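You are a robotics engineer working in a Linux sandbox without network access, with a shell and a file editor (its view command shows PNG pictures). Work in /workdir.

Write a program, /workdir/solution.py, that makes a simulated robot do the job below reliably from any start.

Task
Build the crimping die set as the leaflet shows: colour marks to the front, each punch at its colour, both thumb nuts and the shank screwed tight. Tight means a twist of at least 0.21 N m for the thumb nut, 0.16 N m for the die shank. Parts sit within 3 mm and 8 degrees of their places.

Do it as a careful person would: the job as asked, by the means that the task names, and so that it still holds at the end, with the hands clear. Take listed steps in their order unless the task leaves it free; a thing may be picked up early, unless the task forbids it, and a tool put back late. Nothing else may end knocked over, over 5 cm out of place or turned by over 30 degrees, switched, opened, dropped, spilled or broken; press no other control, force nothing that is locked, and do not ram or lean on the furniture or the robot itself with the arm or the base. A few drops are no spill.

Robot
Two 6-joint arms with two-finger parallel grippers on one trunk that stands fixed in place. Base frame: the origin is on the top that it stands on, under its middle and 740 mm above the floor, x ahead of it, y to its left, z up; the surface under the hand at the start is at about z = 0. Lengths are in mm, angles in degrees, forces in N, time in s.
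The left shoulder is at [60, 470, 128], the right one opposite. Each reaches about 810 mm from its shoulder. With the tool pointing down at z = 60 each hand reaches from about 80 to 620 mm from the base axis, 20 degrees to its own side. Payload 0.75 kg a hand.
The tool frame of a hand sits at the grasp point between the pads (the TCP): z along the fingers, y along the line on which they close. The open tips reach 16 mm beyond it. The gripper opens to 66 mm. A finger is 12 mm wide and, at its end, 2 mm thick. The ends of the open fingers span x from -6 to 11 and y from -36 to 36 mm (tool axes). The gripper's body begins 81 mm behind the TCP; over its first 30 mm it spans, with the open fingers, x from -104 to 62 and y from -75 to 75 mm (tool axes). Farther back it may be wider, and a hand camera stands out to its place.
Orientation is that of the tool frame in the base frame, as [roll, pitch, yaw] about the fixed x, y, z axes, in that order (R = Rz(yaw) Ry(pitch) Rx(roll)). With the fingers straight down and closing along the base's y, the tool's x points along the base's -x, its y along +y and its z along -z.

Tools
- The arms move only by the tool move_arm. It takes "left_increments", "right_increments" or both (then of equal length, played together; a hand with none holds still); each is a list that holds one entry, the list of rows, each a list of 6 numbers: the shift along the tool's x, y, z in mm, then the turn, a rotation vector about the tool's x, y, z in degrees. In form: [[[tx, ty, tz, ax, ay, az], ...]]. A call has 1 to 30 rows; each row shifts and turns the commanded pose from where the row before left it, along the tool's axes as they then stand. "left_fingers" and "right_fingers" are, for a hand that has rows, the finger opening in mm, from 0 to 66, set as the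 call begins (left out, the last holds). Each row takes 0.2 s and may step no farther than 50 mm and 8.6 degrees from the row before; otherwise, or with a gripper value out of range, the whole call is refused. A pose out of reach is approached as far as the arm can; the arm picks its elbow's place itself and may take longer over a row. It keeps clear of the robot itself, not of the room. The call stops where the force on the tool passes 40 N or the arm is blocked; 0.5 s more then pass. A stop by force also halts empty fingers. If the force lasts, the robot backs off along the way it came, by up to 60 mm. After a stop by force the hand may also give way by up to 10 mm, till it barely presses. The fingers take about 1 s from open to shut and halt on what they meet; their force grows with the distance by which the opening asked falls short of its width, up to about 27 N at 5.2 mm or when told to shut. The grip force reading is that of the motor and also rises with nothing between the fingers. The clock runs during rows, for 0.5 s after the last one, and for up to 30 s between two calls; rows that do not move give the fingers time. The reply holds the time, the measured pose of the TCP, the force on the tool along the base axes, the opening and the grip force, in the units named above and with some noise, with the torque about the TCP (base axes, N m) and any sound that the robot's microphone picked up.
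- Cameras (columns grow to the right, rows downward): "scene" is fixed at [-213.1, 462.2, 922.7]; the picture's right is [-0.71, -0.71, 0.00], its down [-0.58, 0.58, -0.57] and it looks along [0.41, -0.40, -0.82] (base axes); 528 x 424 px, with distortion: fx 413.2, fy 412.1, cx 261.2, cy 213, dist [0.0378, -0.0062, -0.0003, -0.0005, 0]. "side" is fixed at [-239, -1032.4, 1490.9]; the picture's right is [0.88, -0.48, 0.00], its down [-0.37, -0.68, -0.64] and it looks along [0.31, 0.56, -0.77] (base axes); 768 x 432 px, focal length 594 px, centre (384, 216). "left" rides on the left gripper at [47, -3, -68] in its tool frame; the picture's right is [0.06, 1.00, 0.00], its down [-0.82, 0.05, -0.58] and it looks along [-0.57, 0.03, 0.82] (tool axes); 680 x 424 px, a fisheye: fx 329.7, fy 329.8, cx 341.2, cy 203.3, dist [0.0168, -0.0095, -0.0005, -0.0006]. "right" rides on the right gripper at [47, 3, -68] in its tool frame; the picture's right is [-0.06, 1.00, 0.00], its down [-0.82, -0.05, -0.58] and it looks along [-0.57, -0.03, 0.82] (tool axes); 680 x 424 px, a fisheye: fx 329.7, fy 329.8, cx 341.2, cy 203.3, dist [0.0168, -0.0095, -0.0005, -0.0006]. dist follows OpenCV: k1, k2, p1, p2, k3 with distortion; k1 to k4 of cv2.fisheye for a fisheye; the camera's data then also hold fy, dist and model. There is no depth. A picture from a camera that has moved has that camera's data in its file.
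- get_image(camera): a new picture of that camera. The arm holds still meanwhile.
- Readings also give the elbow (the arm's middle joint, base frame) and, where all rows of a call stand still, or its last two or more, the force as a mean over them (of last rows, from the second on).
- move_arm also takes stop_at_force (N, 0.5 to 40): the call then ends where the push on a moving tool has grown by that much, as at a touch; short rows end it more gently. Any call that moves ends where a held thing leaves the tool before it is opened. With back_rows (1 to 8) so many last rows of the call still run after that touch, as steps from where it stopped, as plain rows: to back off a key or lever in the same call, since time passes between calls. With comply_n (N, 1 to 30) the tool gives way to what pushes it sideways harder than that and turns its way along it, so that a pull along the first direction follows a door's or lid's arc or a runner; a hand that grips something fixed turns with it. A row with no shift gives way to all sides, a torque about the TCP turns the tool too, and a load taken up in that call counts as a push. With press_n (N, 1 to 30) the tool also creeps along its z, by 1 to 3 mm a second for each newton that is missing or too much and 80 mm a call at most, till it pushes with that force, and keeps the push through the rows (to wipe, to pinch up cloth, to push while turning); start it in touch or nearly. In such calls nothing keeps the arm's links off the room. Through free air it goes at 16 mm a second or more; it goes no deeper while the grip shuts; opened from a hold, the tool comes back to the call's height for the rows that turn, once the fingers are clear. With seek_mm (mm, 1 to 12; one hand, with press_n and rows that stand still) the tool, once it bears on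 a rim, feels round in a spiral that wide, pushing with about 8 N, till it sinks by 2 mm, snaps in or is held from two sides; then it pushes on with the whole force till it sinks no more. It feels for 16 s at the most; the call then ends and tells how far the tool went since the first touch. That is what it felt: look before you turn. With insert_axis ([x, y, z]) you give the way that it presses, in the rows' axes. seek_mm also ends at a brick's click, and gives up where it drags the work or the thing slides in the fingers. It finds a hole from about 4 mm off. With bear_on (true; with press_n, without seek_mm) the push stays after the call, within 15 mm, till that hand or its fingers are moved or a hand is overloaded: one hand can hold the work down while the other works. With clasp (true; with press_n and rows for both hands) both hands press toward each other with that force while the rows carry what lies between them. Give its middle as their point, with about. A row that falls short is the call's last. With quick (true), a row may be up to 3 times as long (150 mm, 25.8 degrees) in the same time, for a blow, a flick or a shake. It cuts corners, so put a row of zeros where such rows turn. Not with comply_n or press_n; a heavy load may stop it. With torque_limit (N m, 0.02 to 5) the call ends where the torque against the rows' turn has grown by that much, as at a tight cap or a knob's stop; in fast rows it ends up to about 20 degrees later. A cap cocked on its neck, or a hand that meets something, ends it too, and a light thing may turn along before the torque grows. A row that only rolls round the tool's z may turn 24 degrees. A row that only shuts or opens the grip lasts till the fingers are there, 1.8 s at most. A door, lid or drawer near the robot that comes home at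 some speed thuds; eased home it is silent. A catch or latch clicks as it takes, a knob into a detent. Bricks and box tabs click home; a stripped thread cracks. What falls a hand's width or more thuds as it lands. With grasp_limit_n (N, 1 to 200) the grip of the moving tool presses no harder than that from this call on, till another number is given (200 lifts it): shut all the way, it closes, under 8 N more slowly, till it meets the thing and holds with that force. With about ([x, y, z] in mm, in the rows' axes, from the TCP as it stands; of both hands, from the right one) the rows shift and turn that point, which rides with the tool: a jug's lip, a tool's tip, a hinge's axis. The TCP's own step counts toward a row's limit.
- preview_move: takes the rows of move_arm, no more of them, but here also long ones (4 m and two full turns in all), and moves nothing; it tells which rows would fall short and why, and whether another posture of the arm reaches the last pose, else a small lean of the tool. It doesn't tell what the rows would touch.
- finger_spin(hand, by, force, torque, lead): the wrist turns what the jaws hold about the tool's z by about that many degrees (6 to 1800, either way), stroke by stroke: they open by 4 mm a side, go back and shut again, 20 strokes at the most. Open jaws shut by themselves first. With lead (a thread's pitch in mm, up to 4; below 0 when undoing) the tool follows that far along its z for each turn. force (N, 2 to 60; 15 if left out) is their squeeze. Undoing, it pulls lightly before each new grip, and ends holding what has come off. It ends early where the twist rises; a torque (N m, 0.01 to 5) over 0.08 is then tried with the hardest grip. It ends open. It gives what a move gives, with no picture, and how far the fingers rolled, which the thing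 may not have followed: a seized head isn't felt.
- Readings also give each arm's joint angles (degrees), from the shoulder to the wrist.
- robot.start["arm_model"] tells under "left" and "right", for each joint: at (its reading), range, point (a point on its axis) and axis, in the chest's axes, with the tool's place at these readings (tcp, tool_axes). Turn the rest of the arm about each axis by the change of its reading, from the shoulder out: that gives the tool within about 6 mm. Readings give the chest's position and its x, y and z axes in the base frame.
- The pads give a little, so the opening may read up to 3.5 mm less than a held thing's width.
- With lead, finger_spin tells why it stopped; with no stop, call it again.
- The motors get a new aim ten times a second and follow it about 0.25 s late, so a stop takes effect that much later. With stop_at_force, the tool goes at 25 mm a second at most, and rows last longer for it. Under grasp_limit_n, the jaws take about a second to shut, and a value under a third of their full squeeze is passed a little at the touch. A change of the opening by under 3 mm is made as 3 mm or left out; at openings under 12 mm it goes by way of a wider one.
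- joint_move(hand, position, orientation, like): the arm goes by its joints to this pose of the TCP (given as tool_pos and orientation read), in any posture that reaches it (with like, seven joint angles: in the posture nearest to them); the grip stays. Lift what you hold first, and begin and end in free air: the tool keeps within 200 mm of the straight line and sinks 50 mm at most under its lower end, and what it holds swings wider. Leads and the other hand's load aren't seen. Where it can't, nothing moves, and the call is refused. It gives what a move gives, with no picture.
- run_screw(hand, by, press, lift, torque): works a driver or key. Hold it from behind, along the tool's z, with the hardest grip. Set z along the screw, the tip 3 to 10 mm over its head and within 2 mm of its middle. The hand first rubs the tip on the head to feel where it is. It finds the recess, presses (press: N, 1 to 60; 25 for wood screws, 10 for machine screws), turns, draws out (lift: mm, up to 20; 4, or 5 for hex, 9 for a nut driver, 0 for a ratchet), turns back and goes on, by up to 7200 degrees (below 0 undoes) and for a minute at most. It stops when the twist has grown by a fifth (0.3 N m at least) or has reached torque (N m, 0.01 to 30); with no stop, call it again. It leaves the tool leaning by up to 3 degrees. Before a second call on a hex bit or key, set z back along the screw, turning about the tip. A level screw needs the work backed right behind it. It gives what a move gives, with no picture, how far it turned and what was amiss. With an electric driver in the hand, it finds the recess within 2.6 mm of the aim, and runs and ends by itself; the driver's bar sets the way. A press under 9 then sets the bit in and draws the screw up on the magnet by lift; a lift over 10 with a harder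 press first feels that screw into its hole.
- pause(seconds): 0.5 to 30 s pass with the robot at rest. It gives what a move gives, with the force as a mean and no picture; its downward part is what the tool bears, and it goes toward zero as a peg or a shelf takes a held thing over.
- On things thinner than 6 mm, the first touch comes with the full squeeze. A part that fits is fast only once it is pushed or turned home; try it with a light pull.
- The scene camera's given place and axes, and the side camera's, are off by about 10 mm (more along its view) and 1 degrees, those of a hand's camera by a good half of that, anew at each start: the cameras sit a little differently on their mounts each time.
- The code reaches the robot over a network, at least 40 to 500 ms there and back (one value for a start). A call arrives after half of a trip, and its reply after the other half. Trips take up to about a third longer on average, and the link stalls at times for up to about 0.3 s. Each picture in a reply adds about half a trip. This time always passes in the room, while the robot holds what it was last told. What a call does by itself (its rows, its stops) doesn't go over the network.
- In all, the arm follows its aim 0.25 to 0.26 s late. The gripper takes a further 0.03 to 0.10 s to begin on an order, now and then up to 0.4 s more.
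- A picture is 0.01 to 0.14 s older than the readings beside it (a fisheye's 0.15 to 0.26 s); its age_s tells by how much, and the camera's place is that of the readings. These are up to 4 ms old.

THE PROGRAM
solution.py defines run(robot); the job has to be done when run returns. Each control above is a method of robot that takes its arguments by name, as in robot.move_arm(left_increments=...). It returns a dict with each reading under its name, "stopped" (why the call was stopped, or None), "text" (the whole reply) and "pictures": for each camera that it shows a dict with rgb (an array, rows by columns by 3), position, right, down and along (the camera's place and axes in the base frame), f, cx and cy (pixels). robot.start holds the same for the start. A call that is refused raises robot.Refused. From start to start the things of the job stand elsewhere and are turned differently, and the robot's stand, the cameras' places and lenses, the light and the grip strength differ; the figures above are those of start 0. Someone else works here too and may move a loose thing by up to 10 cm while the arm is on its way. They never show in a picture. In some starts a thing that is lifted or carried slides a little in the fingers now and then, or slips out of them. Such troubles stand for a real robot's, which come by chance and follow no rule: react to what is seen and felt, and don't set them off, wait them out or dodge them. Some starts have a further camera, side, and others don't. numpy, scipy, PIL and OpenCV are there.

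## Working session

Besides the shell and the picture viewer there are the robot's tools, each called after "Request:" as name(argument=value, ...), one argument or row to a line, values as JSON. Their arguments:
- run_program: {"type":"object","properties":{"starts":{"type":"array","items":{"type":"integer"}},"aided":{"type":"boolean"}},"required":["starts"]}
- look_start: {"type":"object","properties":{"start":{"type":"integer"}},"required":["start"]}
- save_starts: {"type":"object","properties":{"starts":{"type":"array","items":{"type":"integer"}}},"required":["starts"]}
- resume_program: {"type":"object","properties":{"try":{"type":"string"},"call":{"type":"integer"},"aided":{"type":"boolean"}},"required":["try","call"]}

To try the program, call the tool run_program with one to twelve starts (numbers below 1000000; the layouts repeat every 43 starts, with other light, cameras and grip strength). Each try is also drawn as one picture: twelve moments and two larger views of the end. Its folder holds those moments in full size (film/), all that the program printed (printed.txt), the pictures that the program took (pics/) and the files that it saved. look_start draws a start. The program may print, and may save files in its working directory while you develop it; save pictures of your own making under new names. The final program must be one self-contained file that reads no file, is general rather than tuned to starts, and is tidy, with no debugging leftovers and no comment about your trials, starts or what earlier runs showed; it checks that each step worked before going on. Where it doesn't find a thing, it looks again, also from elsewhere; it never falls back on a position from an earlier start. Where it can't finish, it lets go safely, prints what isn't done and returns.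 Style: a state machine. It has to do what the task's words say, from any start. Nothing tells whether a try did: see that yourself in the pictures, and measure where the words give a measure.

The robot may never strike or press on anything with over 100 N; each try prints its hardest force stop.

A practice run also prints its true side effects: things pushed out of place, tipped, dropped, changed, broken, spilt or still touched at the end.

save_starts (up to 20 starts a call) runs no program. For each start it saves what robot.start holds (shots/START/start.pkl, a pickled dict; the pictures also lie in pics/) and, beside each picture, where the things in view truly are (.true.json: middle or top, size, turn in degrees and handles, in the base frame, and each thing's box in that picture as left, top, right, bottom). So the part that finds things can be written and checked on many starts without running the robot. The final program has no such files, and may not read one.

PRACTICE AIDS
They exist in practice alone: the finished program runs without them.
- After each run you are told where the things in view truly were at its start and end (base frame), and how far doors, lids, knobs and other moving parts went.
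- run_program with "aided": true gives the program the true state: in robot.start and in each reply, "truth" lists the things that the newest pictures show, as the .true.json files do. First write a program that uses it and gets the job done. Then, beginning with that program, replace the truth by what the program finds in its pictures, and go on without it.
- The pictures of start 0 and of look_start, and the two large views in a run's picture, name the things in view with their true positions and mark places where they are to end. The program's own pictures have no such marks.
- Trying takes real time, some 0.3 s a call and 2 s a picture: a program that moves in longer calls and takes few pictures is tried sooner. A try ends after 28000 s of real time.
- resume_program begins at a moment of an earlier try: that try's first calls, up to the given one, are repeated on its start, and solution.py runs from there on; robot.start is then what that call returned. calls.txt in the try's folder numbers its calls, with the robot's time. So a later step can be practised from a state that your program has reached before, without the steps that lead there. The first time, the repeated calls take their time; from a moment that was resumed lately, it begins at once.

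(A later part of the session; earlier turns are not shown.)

```bash
cd /workdir && cat src/6_bench.py src/7_plan.py
```

```text
# ---------------------------------------------------------------- the bench and the ways across it

SIGHT = np.array([341.0, 120.0])     # the pixel at which things are looked at: clear of the fingers
TRAVEL_MARGIN = 24.0


class Bench:
    """What is known to stand on the table."""

    def __init__(self):
        self.shoe = None
        self.leaflet = leaflet_shape(760).moved(shift(470))
        self.parts = [Part(step.kind) for step in STEPS] + [Part(RACK)]
        self.bare = None

    @property
    def loose(self):
        return [part for part in self.parts if part.rest is not None]

    @property
    def missing(self):
        return [part for part in self.parts if part.rest is None and not part.step and part.kind is not RACK]

    def assembly(self, *without):
        """The shoe with all that is on it, in its own frame."""
        return sum((part.shape for part in self.parts if part.step and part not in without), SHOE)

    def fixtures(self, *without):
        if self.shoe is None:
            return MAST + ARM_BASES + self.leaflet + Shape().box(300, 400, 0, 130, x=300)
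        return MAST + ARM_BASES + self.leaflet + self.assembly(*without).moved(self.shoe)

    def obstacles(self, *without):
        return sum((part.shape for part in self.loose if part not in without), self.fixtures(*without))

    def lookalikes(self, part):
        """The known things that have a colour of this part."""
        colours = set(part.kind.colour.split())
        others = [other for other in self.parts if other is not part and colours & set(other.kind.colour.split())]
        seated = sum((other.shape for other in others if other.step), PILLARS if "steel" in colours else Shape())
        return sum((other.shape for other in others if other.rest), seated.moved(self.shoe) + MAST + ARM_BASES + self.leaflet)

    def by_shoe(self, point, margin):
        """Whether the point is over the shoe, or within the margin around it."""
        return (abs(apply(inverse(self.shoe), point)[:2]) < SHOE_BLOCK.bounds[0, 1, :2] + margin).all()

    def is_bare(self, points):
        cells = np.round((np.asarray(points)[:, :2] - MAP_CORNER) / MAP_CELL).astype(int)
        return self.bare[tuple(np.clip(cells, 0, np.subtract(self.bare.shape, 1)).T)] > 0.5

    def rule_out(self, point):
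        """Notes that the table is not free about this point."""
        self.bare[norm(MAP_POINTS[..., :2] - point[:2], 2) < 35] = 0

    def is_on_table(self, part):
        x, y = part.place[:2, 3]
        ring = [(x + 45 * np.cos(a), y + 45 * np.sin(a)) for a in np.arange(16) * np.pi / 8]
        return -45 < x < 740 and abs(y) < 640 and self.is_bare(ring).mean() > 0.4

    def update(self, views, any_way=()):
        """Takes in where the pictures show the loose parts; a part that has gone from its place counts as lost."""
        wanted = [part for part in self.parts if not part.step]
        fixtures = self.fixtures()
        found = [part for part in find_parts(views, list(dict.fromkeys(part.kind for part in wanted)), fixtures, any_way)
                 if part.score > 0.4 and self.is_on_table(part)]
        clears = [view.clear_of(fixtures) for view in views]
        unconfirmed = []
        for part in wanted:
            same = [new for new in found if new.kind is part.kind and part.rest and apart(new.place, part.place) < 20]
            if new := min(same, key=lambda new: apart(new.place, part.place), default=None):
                found.remove(new)
                part.rest, part.place = new.rest, new.place
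                continue
            if part.rest and part.kind is not RACK:
                likenesses = [view.likeness(part.kind.colour) for view in views]
                evidence = colour_evidence(part, views, likenesses, clears)
                if evidence is not None and evidence < 0.2:
                    part.rest = None
            unconfirmed.append(part)
        for new in found:
            owners = [part for part in unconfirmed if part.kind is new.kind
                      and (part.rest is None or (new.score > 0.6 and apart(new.place, part.place) < 125))]
            if owners and not any(clash(new, part) for part in self.loose if part not in owners):
                part = min(owners, key=lambda part: part.rest is not None)
                part.rest, part.place = new.rest, new.place
                unconfirmed.remove(part)
                note("found", part.kind.name, part.rest.name, new.score, part.place[:3, 3], heading(part.place))  #D


def free_space(obstacles, cloud, tool, enough=40.0):
    points = apply(tool, cloud)
    return min(obstacles.clearance(points, enough), points[:, 2].min())


def raised(arm, joints, height, ahead=0):
    """Joint angles that lift the tool to the height and so far ahead, or as near to that as the arm gets."""
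    tool = arm.tool_at(joints)
    lifted = shift(ahead, 0, max(0.0, height - tool[2, 3])) @ tool
    inward = unit(np.r_[SHOULDER[arm.side][:2] - tool[:2, 3], 0])
    for pull in (0, 15, 30, 50, 75, 100, -25, -50):
        candidate = arm.joints_for(shift(*pull * inward) @ lifted)
        if joint_room(candidate) > min(0, joint_room(joints) - 1):
            return candidate
    return joints


def route(arm, goal, obstacles, cloud):
    """Joint waypoints from where the arm is to the goal: up, across and down, ahead around the mast if need be."""
    start, end = arm.joints, arm.joints_for(goal)
    ends = [(tool[:3, 3], free_space(obstacles, cloud, tool) - 4) for tool in (arm.tool, goal)]

    def spare(q):
        tool = arm.tool_at(q)
        needed = min([TRAVEL_MARGIN] + [space + 0.15 * norm(tool[:3, 3] - place) for place, space in ends])
        return free_space(obstacles, cloud, tool) - needed

    def least_spare(path):
        least = np.inf
        for a, b in zip([start] + path, path):
            for q in np.linspace(a, b, 2 + int(abs(a - b) @ (8, 8, 6, 3, 3, 2) / 20))[1:]:
                least = min(least, spare(q))
                if least < best[0]:
                    return least
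        return least

    def paths():
        if abs(start - end).max() < 25:
            yield [end]
        for height in (130, 165, 200, 240, 290):
            yield [raised(arm, start, height), raised(arm, end, height), end]
        for ahead, height in product((45, 100, 170), (130, 165, 200, 240)):
            leads = [[[], [raised(arm, q, height)], [raised(arm, q, 0, ahead)]] for q in (start, end)]
            for first, last in product(*leads):
                yield first + [raised(arm, start, height, ahead), raised(arm, end, height, ahead)] + last + [end]
        chance = np.random.default_rng(0)
        for scatter in np.linspace(5, 35, 40):
            up, over = raised(arm, start, 240), raised(arm, end, 240)
            yield [up, np.clip((up + over) / 2 + scatter * chance.normal(size=6), JOINT_LOW, JOINT_HIGH), over, end]

    best = -14.0, None
    for path in paths():
        best = max(best, (least_spare(path), path), key=lambda option: option[0])
        if best[0] >= 0:
            break
    if best[1] is None:
        raise Trouble(f"no clear way for the {arm.side} arm")
    return best[1]


def viewpoints(arm, target, distances, leans):
    """Reachable tool poses from which the camera sees the target clear of the fingers."""
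    sight = arm.mount[:3, :3] @ rays(SIGHT)
    for distance, lean, yaw in product(distances, leans, range(0, 360, 20)):
        tool = pointing_down(yaw, lean)
        tool[:3, 3] = target - tool[:3, :3] @ (arm.mount[:3, 3] + distance * sight)
        if arm.room(tool) > 3 and norm(tool[:2, 3] - SHOULDER[arm.side][:2]) > 170:
            yield tool, distance, lean


# ---------------------------------------------------------------- choosing arm, grasp and way

HOVER = 55.0            # over a grasp, where the part is looked at
ENTRY_HOVER = 14.0      # over the height at which a part starts to engage
RELAY_COST = 10.0
IN_SIGHT = TIP + np.array([(10, y, -6) for y in (-7, 0, 7)])     # points that the camera should see at work
FITTING_LEANS, CARRYING_LEANS, TURNING_LEANS = (0, 10, -10, 18, 25), (0, 12, -12, 24, -24, 34, 42), (-38, -34, 52, 56)
NEXT_REST = {"lying": "upright", "on end": "upright", "on its side": "on end"}


@dataclass
class Move:
    """One pick and place. grasp is the tool's pose in the part's frame; target the part's pose at the end."""
    arm: Arm
    grasp: np.ndarray
    target: np.ndarray
    cost: float
    rest: Rest = None       # how it will lie on the table; None if it goes to its seat
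    place: np.ndarray = None


def cheapest(moves):
    return min((move for move in moves if move), key=lambda move: move.cost, default=None)


def any_move(_, relays=3):
    """Stands in for moves that are not planned yet."""
    return Move(None, None, None, relays * RELAY_COST)


def spans(part, grasp):
    """The part's width between the pads, and the opening with which the fingers come down around it."""
    width = 2 * part.kind.shape.moved(inverse(grasp)).half_width(PAD)
    return width, min(OPEN, width + (10 if part.cramped else 18))


def strain(q):
    """How awkward a posture is for careful work."""
    stretched, straight, flat_wrist = (45 - q[2]) / 12, (30 - q[2]) / 3, (35 - q[4]) / 15
    near_limit, past_mast = (14 - joint_room(q)) / 7, (abs(q[0]) - 84) / 2 * (q[2] < 105)
    return np.square(np.maximum([stretched, straight, flat_wrist, near_limit, past_mast, abs(q[5]) / 140], 0)).sum()


class Planner:
    """Plans the next move of one part among the things on the bench."""

    def __init__(self, arms, bench, part, step, refused, ignored=()):
        self.arms, self.bench, self.part, self.kind, self.step, self.refused = arms, bench, part, part.kind, step, refused
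        self.obstacles = bench.obstacles(part, *ignored)
        self.seat = bench.shoe @ step.seat

    def best_tool(self, arm, tools, cloud, hover, least):
        """Cost and index of the best of these tool poses, each reached straight down from hover above it."""
        ranked = []
        for index, tool in enumerate(tools):
            postures = [arm.joints_for(shift(z=z) @ tool) for z in (0, hover)]
            refused = any(abs(postures - q).max(1).min() < 9 for side, q in self.refused if side == arm.side)
            if min(map(joint_room, postures)) > 1 and not refused:
                ranked.append((max(map(strain, postures)), index))
        best = np.inf, None
        for cost, index in sorted(ranked):
            if cost >= best[0]:
                break
            points = apply(tools[index], cloud)
            if points[:, 2].min() < 1 or points[cloud[:, 2] < -30, 2].min() < 9:
                continue
            space = min(self.obstacles.clearance(points[cloud[:, 2] < limit] + (0, 0, z), 18) for z, limit in ((0, -3), (12, 20), (30, 20), (hover, 20)))
            base, mast = min(KEEP_OUT.clearance(points + (0, 0, z), 26) for z in (0, 25)), MAST.clearance(points, 40)
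            if space > least and self.obstacles.clearance(points, 5) > 0.8 and base > (-3 if self.part.cramped else 9):
                cramped = (max(0, 14 - space) / 4) ** 2 + ((26 - base) / 4) ** 2 + 40 * (base < 9) + ((40 - mast) / 10) ** 2
                hidden = self.obstacles.hides(apply(tools[index], arm.mount[:3, 3]), apply(tools[index], IN_SIGHT)).mean()
                best = min(best, (cost + cramped + 9 * hidden, index))
        return best

    def picks(self, arm, part, leans, turning, ends=(0,)):
        """Grasps by which the arm can take the part, at its middle or toward its ends, with their costs."""
        kind, placed = self.kind, shift(z=-part.place[2, 3] * (part.place[2, 3] < 4)) @ part.pose
        spinning = not kind.period and abs(placed[2, 2]) > 0.99
        across = placed[:3, 1] if kind.period or spinning else unit(np.cross(placed[:3, 2], (0, 0, 1)))
        across = across if abs(across[2]) < 0.7 else placed[:3, 2]
        middle = apply(placed, (0, 0, kind.height / 2))
        reach = np.vstack(part.shape.corners) - middle
        for lean, closing, end in product(leans, (across, -across)[:2 - spinning], (0,) if spinning else ends):
            back, tool = unit(np.cross((0, 0, 1), closing)), np.eye(4)
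            tool[:3, :3] = np.column_stack([back, closing, np.cross(back, closing)]) @ rotation((0, -lean, 0))
            ahead = back * (end or np.sign(lean) * (turning and not spinning and abs(lean) > 30))
            along = ahead * np.clip((reach @ ahead).max() - (4 if kind in PUNCHES else 8), 0, 27)
            if part.rest.name == "upright":
                tool[:3, 3] = apply(placed, (0, 0, kind.pinch)) + along - tool[:3, :3] @ (TIP * (not self.step.torque, 1, 1) - (0, 0, abs(lean) / 14))
                tool[2, 3] += max(0, placed[2, 3] + max(1.5, kind.pinch - 1.5) - apply(tool, shut_gripper_cloud())[:, 2].min())
            else:
                tool[:3, 3] = middle + along + (0, 0, max(0, reach[:, 2].max() - 14)) - tool[:3, :3] @ (TIP - (0, 0, 4))
            grasp = inverse(placed) @ tool
            turns = [about_z(angle) for angle in range(0, 360 if spinning else 1, 15)]
            cost, index = self.best_tool(arm, [placed @ turn @ grasp for turn in turns], gripper_cloud(spans(self.part, grasp)[1]), HOVER, 4)
            if index is not None:
                yield cost + 6 * abs(end), turns[index] @ grasp, lean

    def seating(self, arm, grasp):
        """Cost and pose of the best way to hold the part in its seat with this grasp."""
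        targets = [self.seat @ about_z(angle) for angle in range(0, 360, self.kind.period or 15)]
        cloud = gripper_cloud(min(OPEN, spans(self.part, grasp)[0] + 8))
        cost, index = self.best_tool(arm, [shift(z=self.step.drop) @ target @ grasp for target in targets], cloud, self.step.entry + ENTRY_HOVER, 2.5)
        return cost, None if index is None else targets[index]

    def direct(self, part):
        """The best move that takes the part straight to its seat. Only a punch may be turned upright on the way."""
        punch, turning = self.kind in PUNCHES, part.rest.name != "upright"
        if turning and not (punch and part.rest.name == "lying"):
            return None
        leans = TURNING_LEANS if turning else (0,) if self.step.torque else FITTING_LEANS + (33, 42) * punch
        best = None
        for lean, arm in product(leans, self.arms):
            leaning = 0 if turning else (lean / 10) ** 2
            if best is None or leaning < best.cost:
                for cost, grasp, _ in self.picks(arm, part, [lean], turning):
                    seating, target = self.seating(arm, grasp)
                    if target is not None:
                        best = cheapest([best, Move(arm, grasp, target, 0.5 * cost + seating + leaning)])
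        return best

    def rejoin(self):
        """The best move that brings an empty hand around the part on its thread."""
        grasp = shift(z=self.kind.pinch + TIP[2]) @ about_x(180)
        options = [(arm, *self.seating(arm, grasp)) for arm in self.arms]
        return cheapest(Move(arm, grasp, target, cost) for arm, cost, target in options if target is not None)

    def spots(self, rest, arms):
        """Free places on the table for the part, those handiest for the arms first."""
        def far(spot):
            return sum((max(0, abs(norm(spot - SHOULDER[arm.side][:2]) - 360) - 50) / 50) ** 2 for arm in arms) + norm(spot - self.seat[:2, 3]) / 400

        (x0, y0, _), (x1, y1, _) = rest.shape.bounds[:, 0].min(0) - 6, rest.shape.bounds[:, 1].max(0) + 6
        footprint = np.array(list(product(np.arange(x0, x1 + 8, 8), np.arange(y0, y1 + 8, 8), [8])))
        for spot in sorted(np.array(list(product(range(40, 520, 22), range(-440, 441, 22))), float), key=far):
            places = [on_table(*spot, yaw) for yaw in range(0, 360, 30)]
            if self.obstacles.clearance(np.array([[*spot, 8]])) > 30:
                places = [place for place in places if self.bench.is_bare(apply(place, footprint)).all()
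                          and self.obstacles.clearance(apply(place, footprint)) > 16]
                if places:
                    yield places

    def ways(self, rest, grasp):
        """The part's poses, in the frame of this rest, that the grasp can set down from above with the fingers level."""
        kind = self.kind
        spin = about_z(0 if kind.period else np.degrees(np.arctan2(grasp[0, 1], grasp[1, 1])))
        ends = [np.eye(4), about_y(180) @ shift(z=-kind.height)][:1 + kind.reversible]
        ways = [rest.part @ end @ about_z(turn) @ spin for end, turn in product(ends, (0,) if kind.period == 360 else (0, 180))]
        return [way for way in ways if (way @ grasp)[2, 2] < -0.5 and abs((way @ grasp)[2, 1]) < 0.1]

    def picks_toward(self, part, rest):
        """Arms and grasps by which the part can be taken up to be set down in this way."""
        turning = rest is not part.rest
        leans = TURNING_LEANS if turning else CARRYING_LEANS if rest.name == "upright" else (0, 12, -12)
        if part.rest.name == "askew" or (part.cramped and not turning):
            leans = CARRYING_LEANS + TURNING_LEANS
        return [(arm, cost + (not turning) * (lean / 18) ** 2, grasp) for arm in self.arms
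                for cost, grasp, lean in self.picks(arm, part, leans, turning, (0, 1, -1) if part.cramped else (0,)) if self.ways(rest, grasp)]

    def via_table(self, part, rest, then):
        """The best move that sets the part down to lie in this way; then gives the move that would follow."""
        picks = self.picks_toward(part, rest)
        return self.placing(picks, rest, rest is not part.rest, then) if picks else None

    def placing(self, picks, rest, turning, then):
        kind = self.kind
        fitter = min(self.arms, key=lambda arm: norm(self.seat[:2, 3] - SHOULDER[arm.side][:2]))
        carrier = min(picks, key=lambda pick: pick[1])[0]
        alike = not kind.period and rest.name != "lying"
        moves = []
        for places, _ in zip(self.spots(rest, [carrier] if turning else [carrier, fitter]), range(40)):
            for group in [places] if alike else [[place] for place in places]:
                move = cheapest(self.setting(*pick, rest, group) for pick in picks)
                following = move and then(Part(kind, rest, move.place))
                if following:
                    move.cost += RELAY_COST + following.cost
                    moves.append(move)
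            if len(moves) >= 5:
                break
        return cheapest(moves)

    def setting(self, arm, cost, grasp, rest, places):
        """The best move that sets the part down at one of the places with this grasp."""
        options = [(place, place @ way) for place, way in product(places, self.ways(rest, grasp))]
        cloud = gripper_cloud(spans(self.part, grasp)[1])
        placing, index = self.best_tool(arm, [target @ grasp for _, target in options], cloud, HOVER, 6)
        return None if index is None else Move(arm, grasp, options[index][1], 0.5 * (cost + placing), rest, options[index][0])

    def next_rest(self, part):
        name = NEXT_REST.get(part.rest.name, "on end" if self.kind.period else "lying")
        return next((rest for rest in self.kind.rests if rest.name == name), None)

    def onward(self, later):
        """What follows once the part lies like this; None if it could not be taken from there."""
        if later.rest.name == "upright" or self.kind in PUNCHES:
            ready = self.direct(later)
        else:
            ready = self.next_rest(later) and self.picks_toward(later, self.next_rest(later)) and any_move(later)
        return ready or (self.picks_toward(later, later.rest) and any_move(later, 4))

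    def turn_over(self, part):
        """A move that brings a part a quarter turn nearer to standing."""
        rest = self.next_rest(part)
        return rest and self.via_table(part, rest, self.onward)

    def put_down(self, arm, grasp):
        """A move that sets the held part down in any way that its grasp allows, even if the finger tips touch first."""
        moves = (self.placing([(arm, 0, grasp @ shift(z=-slack))], rest, rest.name != "upright", any_move)
                 for slack, rest in product((0, 5), self.kind.table_rests))
        return next((move for move in moves if move), None)

    def put_aside(self, blocked):
        """A move that takes the part away from one that it blocks."""
        rest = self.part.rest if self.part.rest in self.kind.table_rests else self.kind.table_rests[0]
        return self.via_table(self.part, rest, lambda later: apart(later.place, blocked.place) > 130 and any_move(later))

    def plan(self):
        part, direct = self.part, self.direct(self.part)
        if part.rest.name == "askew":
            return next(filter(None, (self.via_table(part, rest, self.onward) for rest in self.kind.table_rests)), None)
        if self.kind in PUNCHES:
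            return direct or self.via_table(part, self.kind.table_rests[0], self.direct)
        if part.rest.name != "upright":
            return self.turn_over(part) or self.via_table(part, part.rest, self.turn_over)
        if direct and direct.cost < RELAY_COST + 2:
            return direct
        return cheapest([direct, self.via_table(part, part.rest, self.direct)])
```

```bash
cd /workdir && cat src/8_cell.py
```

```text
# ---------------------------------------------------------------- looking and getting about

SURVEY_SPOTS = ((230, 350), (400, 350), (520, 300), (500, 90), (370, 110), (230, 100), (80, 110), (90, 280))


def finger_offset(view):
    """Where, within 16 mm of their supposed place, the dark fingers stand out best from the picture."""
    edges, bright = finger_edges(view.gap).edges, cv2.GaussianBlur(view.lab[..., 0], (0, 0), 2)
    pixels, normals = view.image_edges(view.tool, edges[:, :3], edges[:, 3:])
    middles = np.repeat(pixels.reshape(2, -1, 2).mean(1), len(pixels) // 2, axis=0)
    outward = normals * np.sign(((pixels - middles) * normals).sum(1, keepdims=True))
    offsets = np.array(list(product(np.arange(-16, 17, 1.6), repeat=3)))
    pixels = project(apply(inverse(view.arm.mount), edges[:, :3] + offsets[:, None]))
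    contrast = sample(bright, pixels + 5 * outward) - sample(bright, pixels - 5 * outward)
    return offsets[np.clip(contrast, -15, 15).mean(1).argmax()]


def guess_shoe(view, assembly, covers):
    """Looks for the shoe by its colour and edges, without a hint of its place."""
    likeness, best = view.likeness("shoe"), Fit(np.eye(4))
    for middle, _, _ in view.blobs(likeness, 1500)[:2]:
        x, y, _ = view.ground(middle, SHOE_TOP)
        options = [view.overlap(likeness, SHOE_BLOCK, on_table(x, y, yaw), 40) for yaw in range(0, 180, 6)]
        score, place = max(options, key=lambda option: option[0])
        if score > 0.2:
            place = view.overlap(likeness, SHOE_BLOCK, place, 10)[1]
            fit = view.fit(assembly, place, covers, (25, 25, 25, 6, 6, 6), (9, 7, 5, 4, 3, 2, 1.5, 1.2, 1.2))
            best = max(best, fit, key=lambda fit: fit.support * fit.count)
    return best


def locate_shoe(view, assembly, shoe, covers):
    """Fits the shoe where it was; failing that, shifted and turned from there, or wherever its colour is."""
    def fitted(start):
        return view.fit(assembly, start, covers, (8, 8, 3, 1, 1, 5), (7, 5, 4, 3, 2, 1.5, 1.2, 1.2))

    fits = [fitted(shoe)]
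    if fits[0].support < 0.65:
        guess = guess_shoe(view, assembly, covers).pose
        fits.append(fitted(guess @ about_z(180 * (guess[:3, 0] @ shoe[:3, 0] < 0))))
        fits += [fitted(view.slide(assembly, shoe @ about_z(turn), covers, 60)) for turn in range(-24, 25, 6)]
    return max(fits, key=lambda fit: fit.support)


def front_vote(view, shoe):
    """How much brighter the place of the shoe's white front mark is than the place opposite."""
    spots = apply(shoe, [FRONT_MARK, np.multiply(FRONT_MARK, (-1, -1, 1))])
    pixels = view.pixels(spots)
    if not (in_picture(pixels) * sample(view.open_pixels, pixels)).all() or SHOE.moved(shoe).hides(view.camera[:3, 3], spots + (0, 0, 3), 2).any():
        return 0.0
    front, back = sample(cv2.GaussianBlur(view.lab[..., 0], (0, 0), 1.5), pixels)
    return front - back


class Cell:
    """Both arms at the bench, one working at a time, and what is in the working hand."""

    def __init__(self, robot):
        self.arms = [Arm(robot, "right"), Arm(robot, "left")]
        self.bench = Bench()
        self.arm = self.arms[1]
        self.load = None            # the part in the hand
        self.held = np.eye(4)       # its pose in the tool frame
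        self.strictness = 1.0       # share of the usual match that a picture of the part has to reach

    def use(self, arm):
        if arm is not self.arm:
            self.park()
            self.arm = arm

    def park(self):
        self.travel(shift(330, SHOULDER[self.arm.side][1], 230) @ pointing_down(0), OPEN)

    def cloud(self):
        """Points over the hand and its load, in the tool frame."""
        if self.load:
            return np.vstack([gripper_cloud(self.arm.gap), apply(self.held, self.load.kind.shape.cloud)])
        return np.vstack([gripper_cloud(OPEN), gripper_cloud(min(self.arm.gap, 40))])

    def travel(self, goal, opening=None):
        arm = self.arm
        if not arm.aim_known:
            arm.regain_aim()
        arm.sweep(route(arm, goal, self.bench.obstacles() + KEEP_OUT, self.cloud()), None if self.load else opening, 0.7 if self.load else 1)

    def get_clear(self, over_table=58):
        """Rises straight up until the hand and its load are over what stands around them."""
        lowest = min(apply(self.arm.tool, self.cloud()), key=lambda point: point[2])
        height = (PILLAR_TOP + 10 if self.bench.by_shoe(lowest, 5) else over_table) - lowest[2]
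        if height > 0:
            self.arm.rise(height, step=8)

    def view_of(self, arm, target, distances=(350, 420), leans=(-12, 0, 12), past=Shape(), unlike=()):
        """Takes a picture from the handiest viewpoint that sees the target past a shape and unlike other pictures; or None."""
        def effort(option):
            tool, distance, lean = option
            likeness = max((unit(target - view.camera[:3, 3]) @ unit(target - (tool @ arm.mount)[:3, 3]) for view in unlike), default=0)
            moving = abs(arm.joints_for(tool) - arm.joints) @ (1, 1, 1, 0.7, 0.7, 0.4) / 4
            return moving + 40 * distances.index(distance) + 25 * leans.index(lean) + 900 * max(0, likeness - 0.6)

        target, obstacles, cloud = np.array(target, float), self.bench.obstacles(), self.cloud()
        for tool, _, _ in sorted(viewpoints(arm, target, distances, leans), key=effort):
            if free_space(obstacles, cloud, tool) > TRAVEL_MARGIN + 5 and not past.hides((tool @ arm.mount)[:3, 3], target[None], grow=6).any():
                self.use(arm)
                self.travel(tool, OPEN)
                return arm.look()
        return None

    def look_for(self, part, spot, leans):
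        """Looks for a missing part on the table about a spot; tells whether it is there."""
        view = self.view_of(self.nearest_arm(spot), spot, (250, 300, 360, 420), leans)
        if view:
            self.bench.update([view], any_way=[part.kind])
        return part.rest is not None and self.inspect(part)

    def views_around(self, target, arms, distances, past=Shape()):
        """Pictures of the target from different sides, one by each of these arms, past a shape if that can be."""
        views, leans = [], (22, 10, 34, -5)
        for arm in arms:
            view = self.view_of(arm, target, distances, leans, past, views) or self.view_of(arm, target, distances, leans, unlike=views)
            views += [view] * bool(view)
        if not views:
            raise Trouble("no camera gets a view of the place")
        return views

    def inspect(self, part):
        """Looks at a part on the table from two sides to tell how it lies; tells whether it is there."""
        target, known = np.r_[part.place[:2, 3], 12], self.bench.obstacles(part)
        views = self.views_around(target, [self.nearest_arm(target)] * 2, (170, 210, 260, 320, 400), known)
        inspection = Inspection(part.kind, views, known, self.bench.lookalikes(part))
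        options = list(inspection.on_table(target))
        if len(views) > 1 and all(option.score < 0.5 for option in options):
            options += inspection.tumbled(target, 50)
        note("identify", part.kind.name, [v.n for v in inspection.views], [(o.rest.name, round(float(o.score), 2)) for o in sorted(options, key=lambda o: -o.score)[:14:2]])  #D
        return self.take_best(part, options, 0.33)

    def inspect_shoe(self, part, seats):
        """Looks from all round for a part in one of these seats, on the shoe or against it; tells whether it is there."""
        bench = self.bench
        target = bench.shoe[:3, 3] + (0, 0, 45)
        arms = sorted(self.arms, key=lambda arm: arm is not self.arm)
        views = self.views_around(target, [arm for arm in arms for _ in range(3 if arm is self.nearest_arm(target) else 2)], (240, 290, 340))
        for view in views:
            fit = locate_shoe(view, bench.assembly(), bench.shoe, view.covers())
            if fit.support > 0.35:
                view.correction = bench.shoe @ inverse(fit.pose)
        inspection = Inspection(part.kind, views, bench.obstacles(part), bench.lookalikes(part))
        options = list(inspection.seated(bench.shoe @ seat for seat in seats))
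        if all(option.score < 0.5 for option in options):
            options += inspection.tumbled(target, 150)
        note("on shoe", part.kind.name, [v.n for v in inspection.views], [(o.rest.name, round(float(o.score), 2), apply(inverse(self.bench.shoe) @ o.pose, (0, 0, o.kind.height / 2)), o.pose[:3, 2]) for o in sorted(options, key=lambda o: -o.score)[:3]])  #D
        return self.take_best(part, options, 0.4)

    @staticmethod
    def take_best(part, options, least):
        best = max(options, key=lambda option: option.score, default=Part(part.kind))
        part.rest, part.place = (best.rest, best.place) if best.score > least else (None, part.place)
        return part.rest is not None

    def nearest_arm(self, point):
        return min(self.arms, key=lambda arm: norm(point[:2] - SHOULDER[arm.side][:2]))

    def survey(self):
        """Pictures of the whole table."""
        views = (self.view_of(arm, (x, np.copysign(y, SHOULDER[arm.side][1]), 0)) for arm in self.arms for x, y in SURVEY_SPOTS)
        return [view for view in views if view]

    def covers(self, view):
        """The fingers and their load."""
        return view.covers() + self.load.kind.shape.moved(view.tool @ self.held) if self.load else view.covers()

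    def sight_fingers(self, arm, views):
        """Finds how the camera sits on the hand, from the mean of its pictures, in which only the fingers are sharp."""
        view = View(arm, np.mean([view.rgb for view in views if view.arm is arm], axis=0))
        tool = view.tool
        fit = view.fit(finger_edges(view.gap), tool, Shape(), (12, 12, 12, 0.7, 0.7, 0.7), (6, 4, 3, 2, 1.5, 1.2), tool @ shift(*finger_offset(view)))
        note("fingers", arm.side, fit.support, twist(inverse(tool) @ fit.pose))  #D
        if fit.support < 0.6:
            raise Trouble(f"the {arm.side} camera does not show its fingers")
        arm.note_sighting(view, "fingers", fit)
        calibrate([arm], np.eye(4))

    def sight_shoe(self, view):
        """Adds the shoe in this picture to the calibration; tells whether it was seen well."""
        shoe, covers = self.bench.shoe, view.covers()
        fit = view.fit(SHOE, shoe, covers, (15, 15, 15, 4, 4, 4), (5, 4, 3, 2, 1.5, 1.2, 1.2), view.slide(SHOE, shoe, covers, 24))
        if fit.support < 0.8 and (guess := guess_shoe(view, SHOE, covers)).support > fit.support and apart(guess.pose, shoe) < 90:
            place = guess.pose @ about_z(180 * (guess.pose[:3, 0] @ shoe[:3, 0] < 0))
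            fit = view.fit(SHOE, place, covers, (15, 15, 15, 4, 4, 4), (1.5, 1.2))
        note("shoe", view.n, view.arm.side, fit.support, fit.count, twist(inverse(shoe) @ fit.pose))  #D
        if fit.support > 0.7 and fit.count > 150:
            view.arm.note_sighting(view, "shoe", fit)
            self.bench.shoe = calibrate(self.arms, shoe)
            return True
        return False

    def circle_shoe(self, arm):
        """Pictures of the shoe from postures that differ as much as they can."""
        obstacles, cloud = self.bench.obstacles(), gripper_cloud(OPEN)
        options = [(arm.joints_for(tool), tool, distance)
                   for tool, distance, _ in viewpoints(arm, self.bench.shoe[:3, 3] + (0, 0, 30), (250, 300, 360, 440), (-25, -10, 5, 20, 35))
                   if tool[2, 3] > 150 and free_space(obstacles, cloud, tool, 60) > 50]
        if not options:
            raise Trouble(f"the {arm.side} camera cannot get a view of the shoe")
        chosen = [min(options, key=lambda option: option[2] + abs(option[0][3:] - (0, 70, 0)).sum())]
        for _ in range(7):
            chosen.append(max(options, key=lambda option: min(norm((option[0] - q) * (1, 1, 1, 1, 1, 0.6)) for q, _, _ in chosen) - option[2] / 6))
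        self.use(arm)
        while chosen:
            _, tool, _ = chosen.pop(int(np.argmin([abs(q - arm.joints).max() for q, _, _ in chosen])))
            self.travel(tool)
            yield arm.look()

    def calibrate_on_shoe(self, survey):
        """Finds the shoe, the arms' errors and the shoe's front; gives the pictures taken for it."""
        bluest = sorted(survey, key=lambda view: -view.likeness("shoe").sum())[:5]
        fit = max((guess_shoe(view, SHOE, view.covers()) for view in bluest), key=lambda fit: fit.support * fit.count)
        if fit.support < 0.55:
            raise Trouble("the shoe was not found")
        self.bench.shoe = on_table(*fit.pose[:2, 3], heading(fit.pose))
        views, missed = [], []
        for arm in self.arms[::-1]:
            for view in self.circle_shoe(arm):
                views.append(view)
                if not self.sight_shoe(view):
                    missed.append(view)
        for view in survey + missed:
            if in_picture(view.pixels(self.bench.shoe[:3, 3]), 40):
                self.sight_shoe(view)
        if min(len(arm.sightings) for arm in self.arms) < 4:
            raise Trouble("the shoe was not seen well enough to calibrate the arms")
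        votes = [front_vote(view, self.bench.shoe) for view in views]
        note("front", np.array(votes))  #D
        if sum(votes) < 0:
            self.bench.shoe = self.bench.shoe @ about_z(180)
            for arm in self.arms:
                arm.sightings.clear()
        return views

    def sight_part(self, view, part):
        """Refines the place of a part on the table; tells whether it is there."""
        kind, rest = part.kind, part.rest
        covers = view.covers() + self.bench.obstacles(part)
        score, place = view.overlap(view.likeness(kind.colour), rest.patch, part.place, 24)
        starts = part.place, place, view.slide(rest.shape, part.place, covers, 16)
        fits = [fit_lying(view, kind, rest, start, covers, trust=0.25) for start in starts]
        fit = max(fits, key=lambda fit: fit.support)
        note("  part", view.n, kind.name, rest.name, score, fit.support, fit.count, twist(inverse(part.place) @ fit.pose))  #D
        FITS.append(("part", view.n, kind.name, rest.name, fit.pose @ rest.part, fit.support))  #D
        wavy = kind is SPRING and rest.name != "upright"
        if fit.support < (0.2 if wavy else 0.35) * self.strictness or score + 1.5 * fit.support < 1.15 * self.strictness:
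            return False
        part.place = levelled(fit.pose)
        return True

    def sight_load(self, view):
        """Refines how the part sits between the fingers, where it may have slid or tipped; tells whether it may be there."""
        def fitted(change, doubt=0.0):
            fit = view.fit(shape, place @ change, covers, (3, 0.6, 3, 1.5, 3, 1.5), (5, 3, 2, 1.5, 1.2, 1.2))
            return fit.support + 0.7 * view.contrast(kind.colour, patch, fit.pose) - doubt, fit

        kind, pinch = self.load.kind, shift(*TIP - (0, 0, 4))
        shape, patch = (shape.moved(inverse(pinch) @ self.held) for shape in (kind.shape, kind.patch or kind.shape))
        place, covers = view.tool @ pinch, view.covers() + self.bench.assembly().moved(self.bench.shoe)
        options = [fitted(np.eye(4))]
        if options[0][1].count < 15:
            note("  load hidden", view.n)  #D
            return True
        if options[0][1].support < 0.6:
            options += [fitted(shift(*way * length), 0.12) for way in (-place[2, :3], np.eye(3)[2]) for length in (-6, -3, 2, 4, 6, 8, 10, 13)]
            tilts = (-14, -7, 7, 14) if options[0][1].count >= 20 else ()
            options += [fitted(pose((x, 0, z), (0, tilt, 0)), 0.33) for x, z, tilt in product((0, -3, 3), (0, 5), tilts)]
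        score, best = max(options, key=lambda option: option[0])
        note("  load", view.n, options[0][0], options[0][1].support, score, best.support, best.count, twist(inverse(place) @ best.pose))  #D
        FITS.append(("load", view.n, kind.name, None, best.pose @ inverse(pinch) @ self.held, best.support))  #D
        if best.support < 0.25 * self.strictness or max(score - 0.3, best.support) < 0.42 * self.strictness:
            return False
        self.held = pinch @ inverse(place) @ best.pose @ inverse(pinch) @ self.held
        return True

    def sight_assembly(self, view, shoe, without=None):
        """The shoe's pose as this picture shows it, starting from a guess."""
        assembly, covers = self.bench.assembly(without), self.covers(view)
        if without:
            covers += without.shape.moved(shoe)
        doubt = 3, 3, 2, 0.5, 0.5, 1.5
        fit = view.fit(assembly, shoe, covers, doubt, (4, 3, 2, 1.5, 1.2, 1.2))
        if fit.support < 0.6:
            fit = max(fit, view.fit(assembly, view.slide(assembly, shoe, covers, 30), covers, doubt), key=lambda fit: fit.support)
        note("  shoe", view.n, fit.support, fit.count, twist(inverse(shoe) @ fit.pose))  #D
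        FITS.append(("shoe", view.n, [(p.kind.name, p.place) for p in self.bench.parts if p.step and p is not without], None, fit.pose, fit.support))  #D
        if fit.support < 0.35:
            return None
        self.bench.shoe = on_table(*fit.pose[:2, 3], heading(fit.pose))
        return fit.pose

    def sight_seated(self, view, shoe, part, doubt):
        """Fits one part on the shoe; the fit's pose is in the shoe's frame."""
        shape, place = part.kind.shape, shoe @ part.place
        covers = self.covers(view) + self.bench.assembly(part).moved(shoe)
        starts = place, view.slide(shape, place, covers, 10)
        fit = max((view.fit(shape, place, covers, doubt, (3, 2, 1.5, 1.2, 1.2), start) for start in starts), key=lambda fit: fit.support)
        FITS.append(("seated", view.n, part.kind.name, shoe @ part.place, fit.pose, fit.support))  #D
        fit.pose = inverse(shoe) @ fit.pose
        note("  seated", view.n, part.kind.name, fit.support, fit.count, twist(inverse(part.step.seat) @ fit.pose)[:5])  #D
        return fit

    def is_other_plate(self, view, kind, placed):
        """Whether what was taken for the top plate is too bright for it: the punch plate under it has the same outline."""
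        if kind is not TOP_PLATE:
            return False
        points = apply(placed, [(x, y, 10) for x in range(-60, 61, 8) for y in range(-18, 19, 6)])
        pixels = view.pixels(points)
        shown = in_picture(pixels) & ~view.covers().hides(view.camera[:3, 3], points)
        note("  black", sample(view.likeness(kind.colour), pixels[shown]).mean(), shown.sum())  #D
        return sample(view.likeness(kind.colour), pixels[shown]).sum() < 0.6 * shown.sum()

    def find_shoe_again(self):
        """Looks for the shoe from farther off, where it was and anywhere else in the picture; gives its pose."""
        bench = self.bench
        for arm, leans in product([self.arm] if self.load else sorted(self.arms, key=lambda arm: arm is not self.arm), ((0, -12), (12, 24))):
            if view := self.view_of(arm, bench.shoe[:3, 3] + (0, 0, 30), (300, 360, 430), leans):
                fit = locate_shoe(view, bench.assembly(), bench.shoe, self.covers(view))
                note("  shoe again", view.n, fit.support, fit.count, twist(inverse(bench.shoe) @ fit.pose))  #D
                if fit.support > 0.45:
                    bench.shoe = on_table(*fit.pose[:2, 3], heading(fit.pose))
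                    return bench.shoe
        raise Trouble("the shoe was not found again")
```

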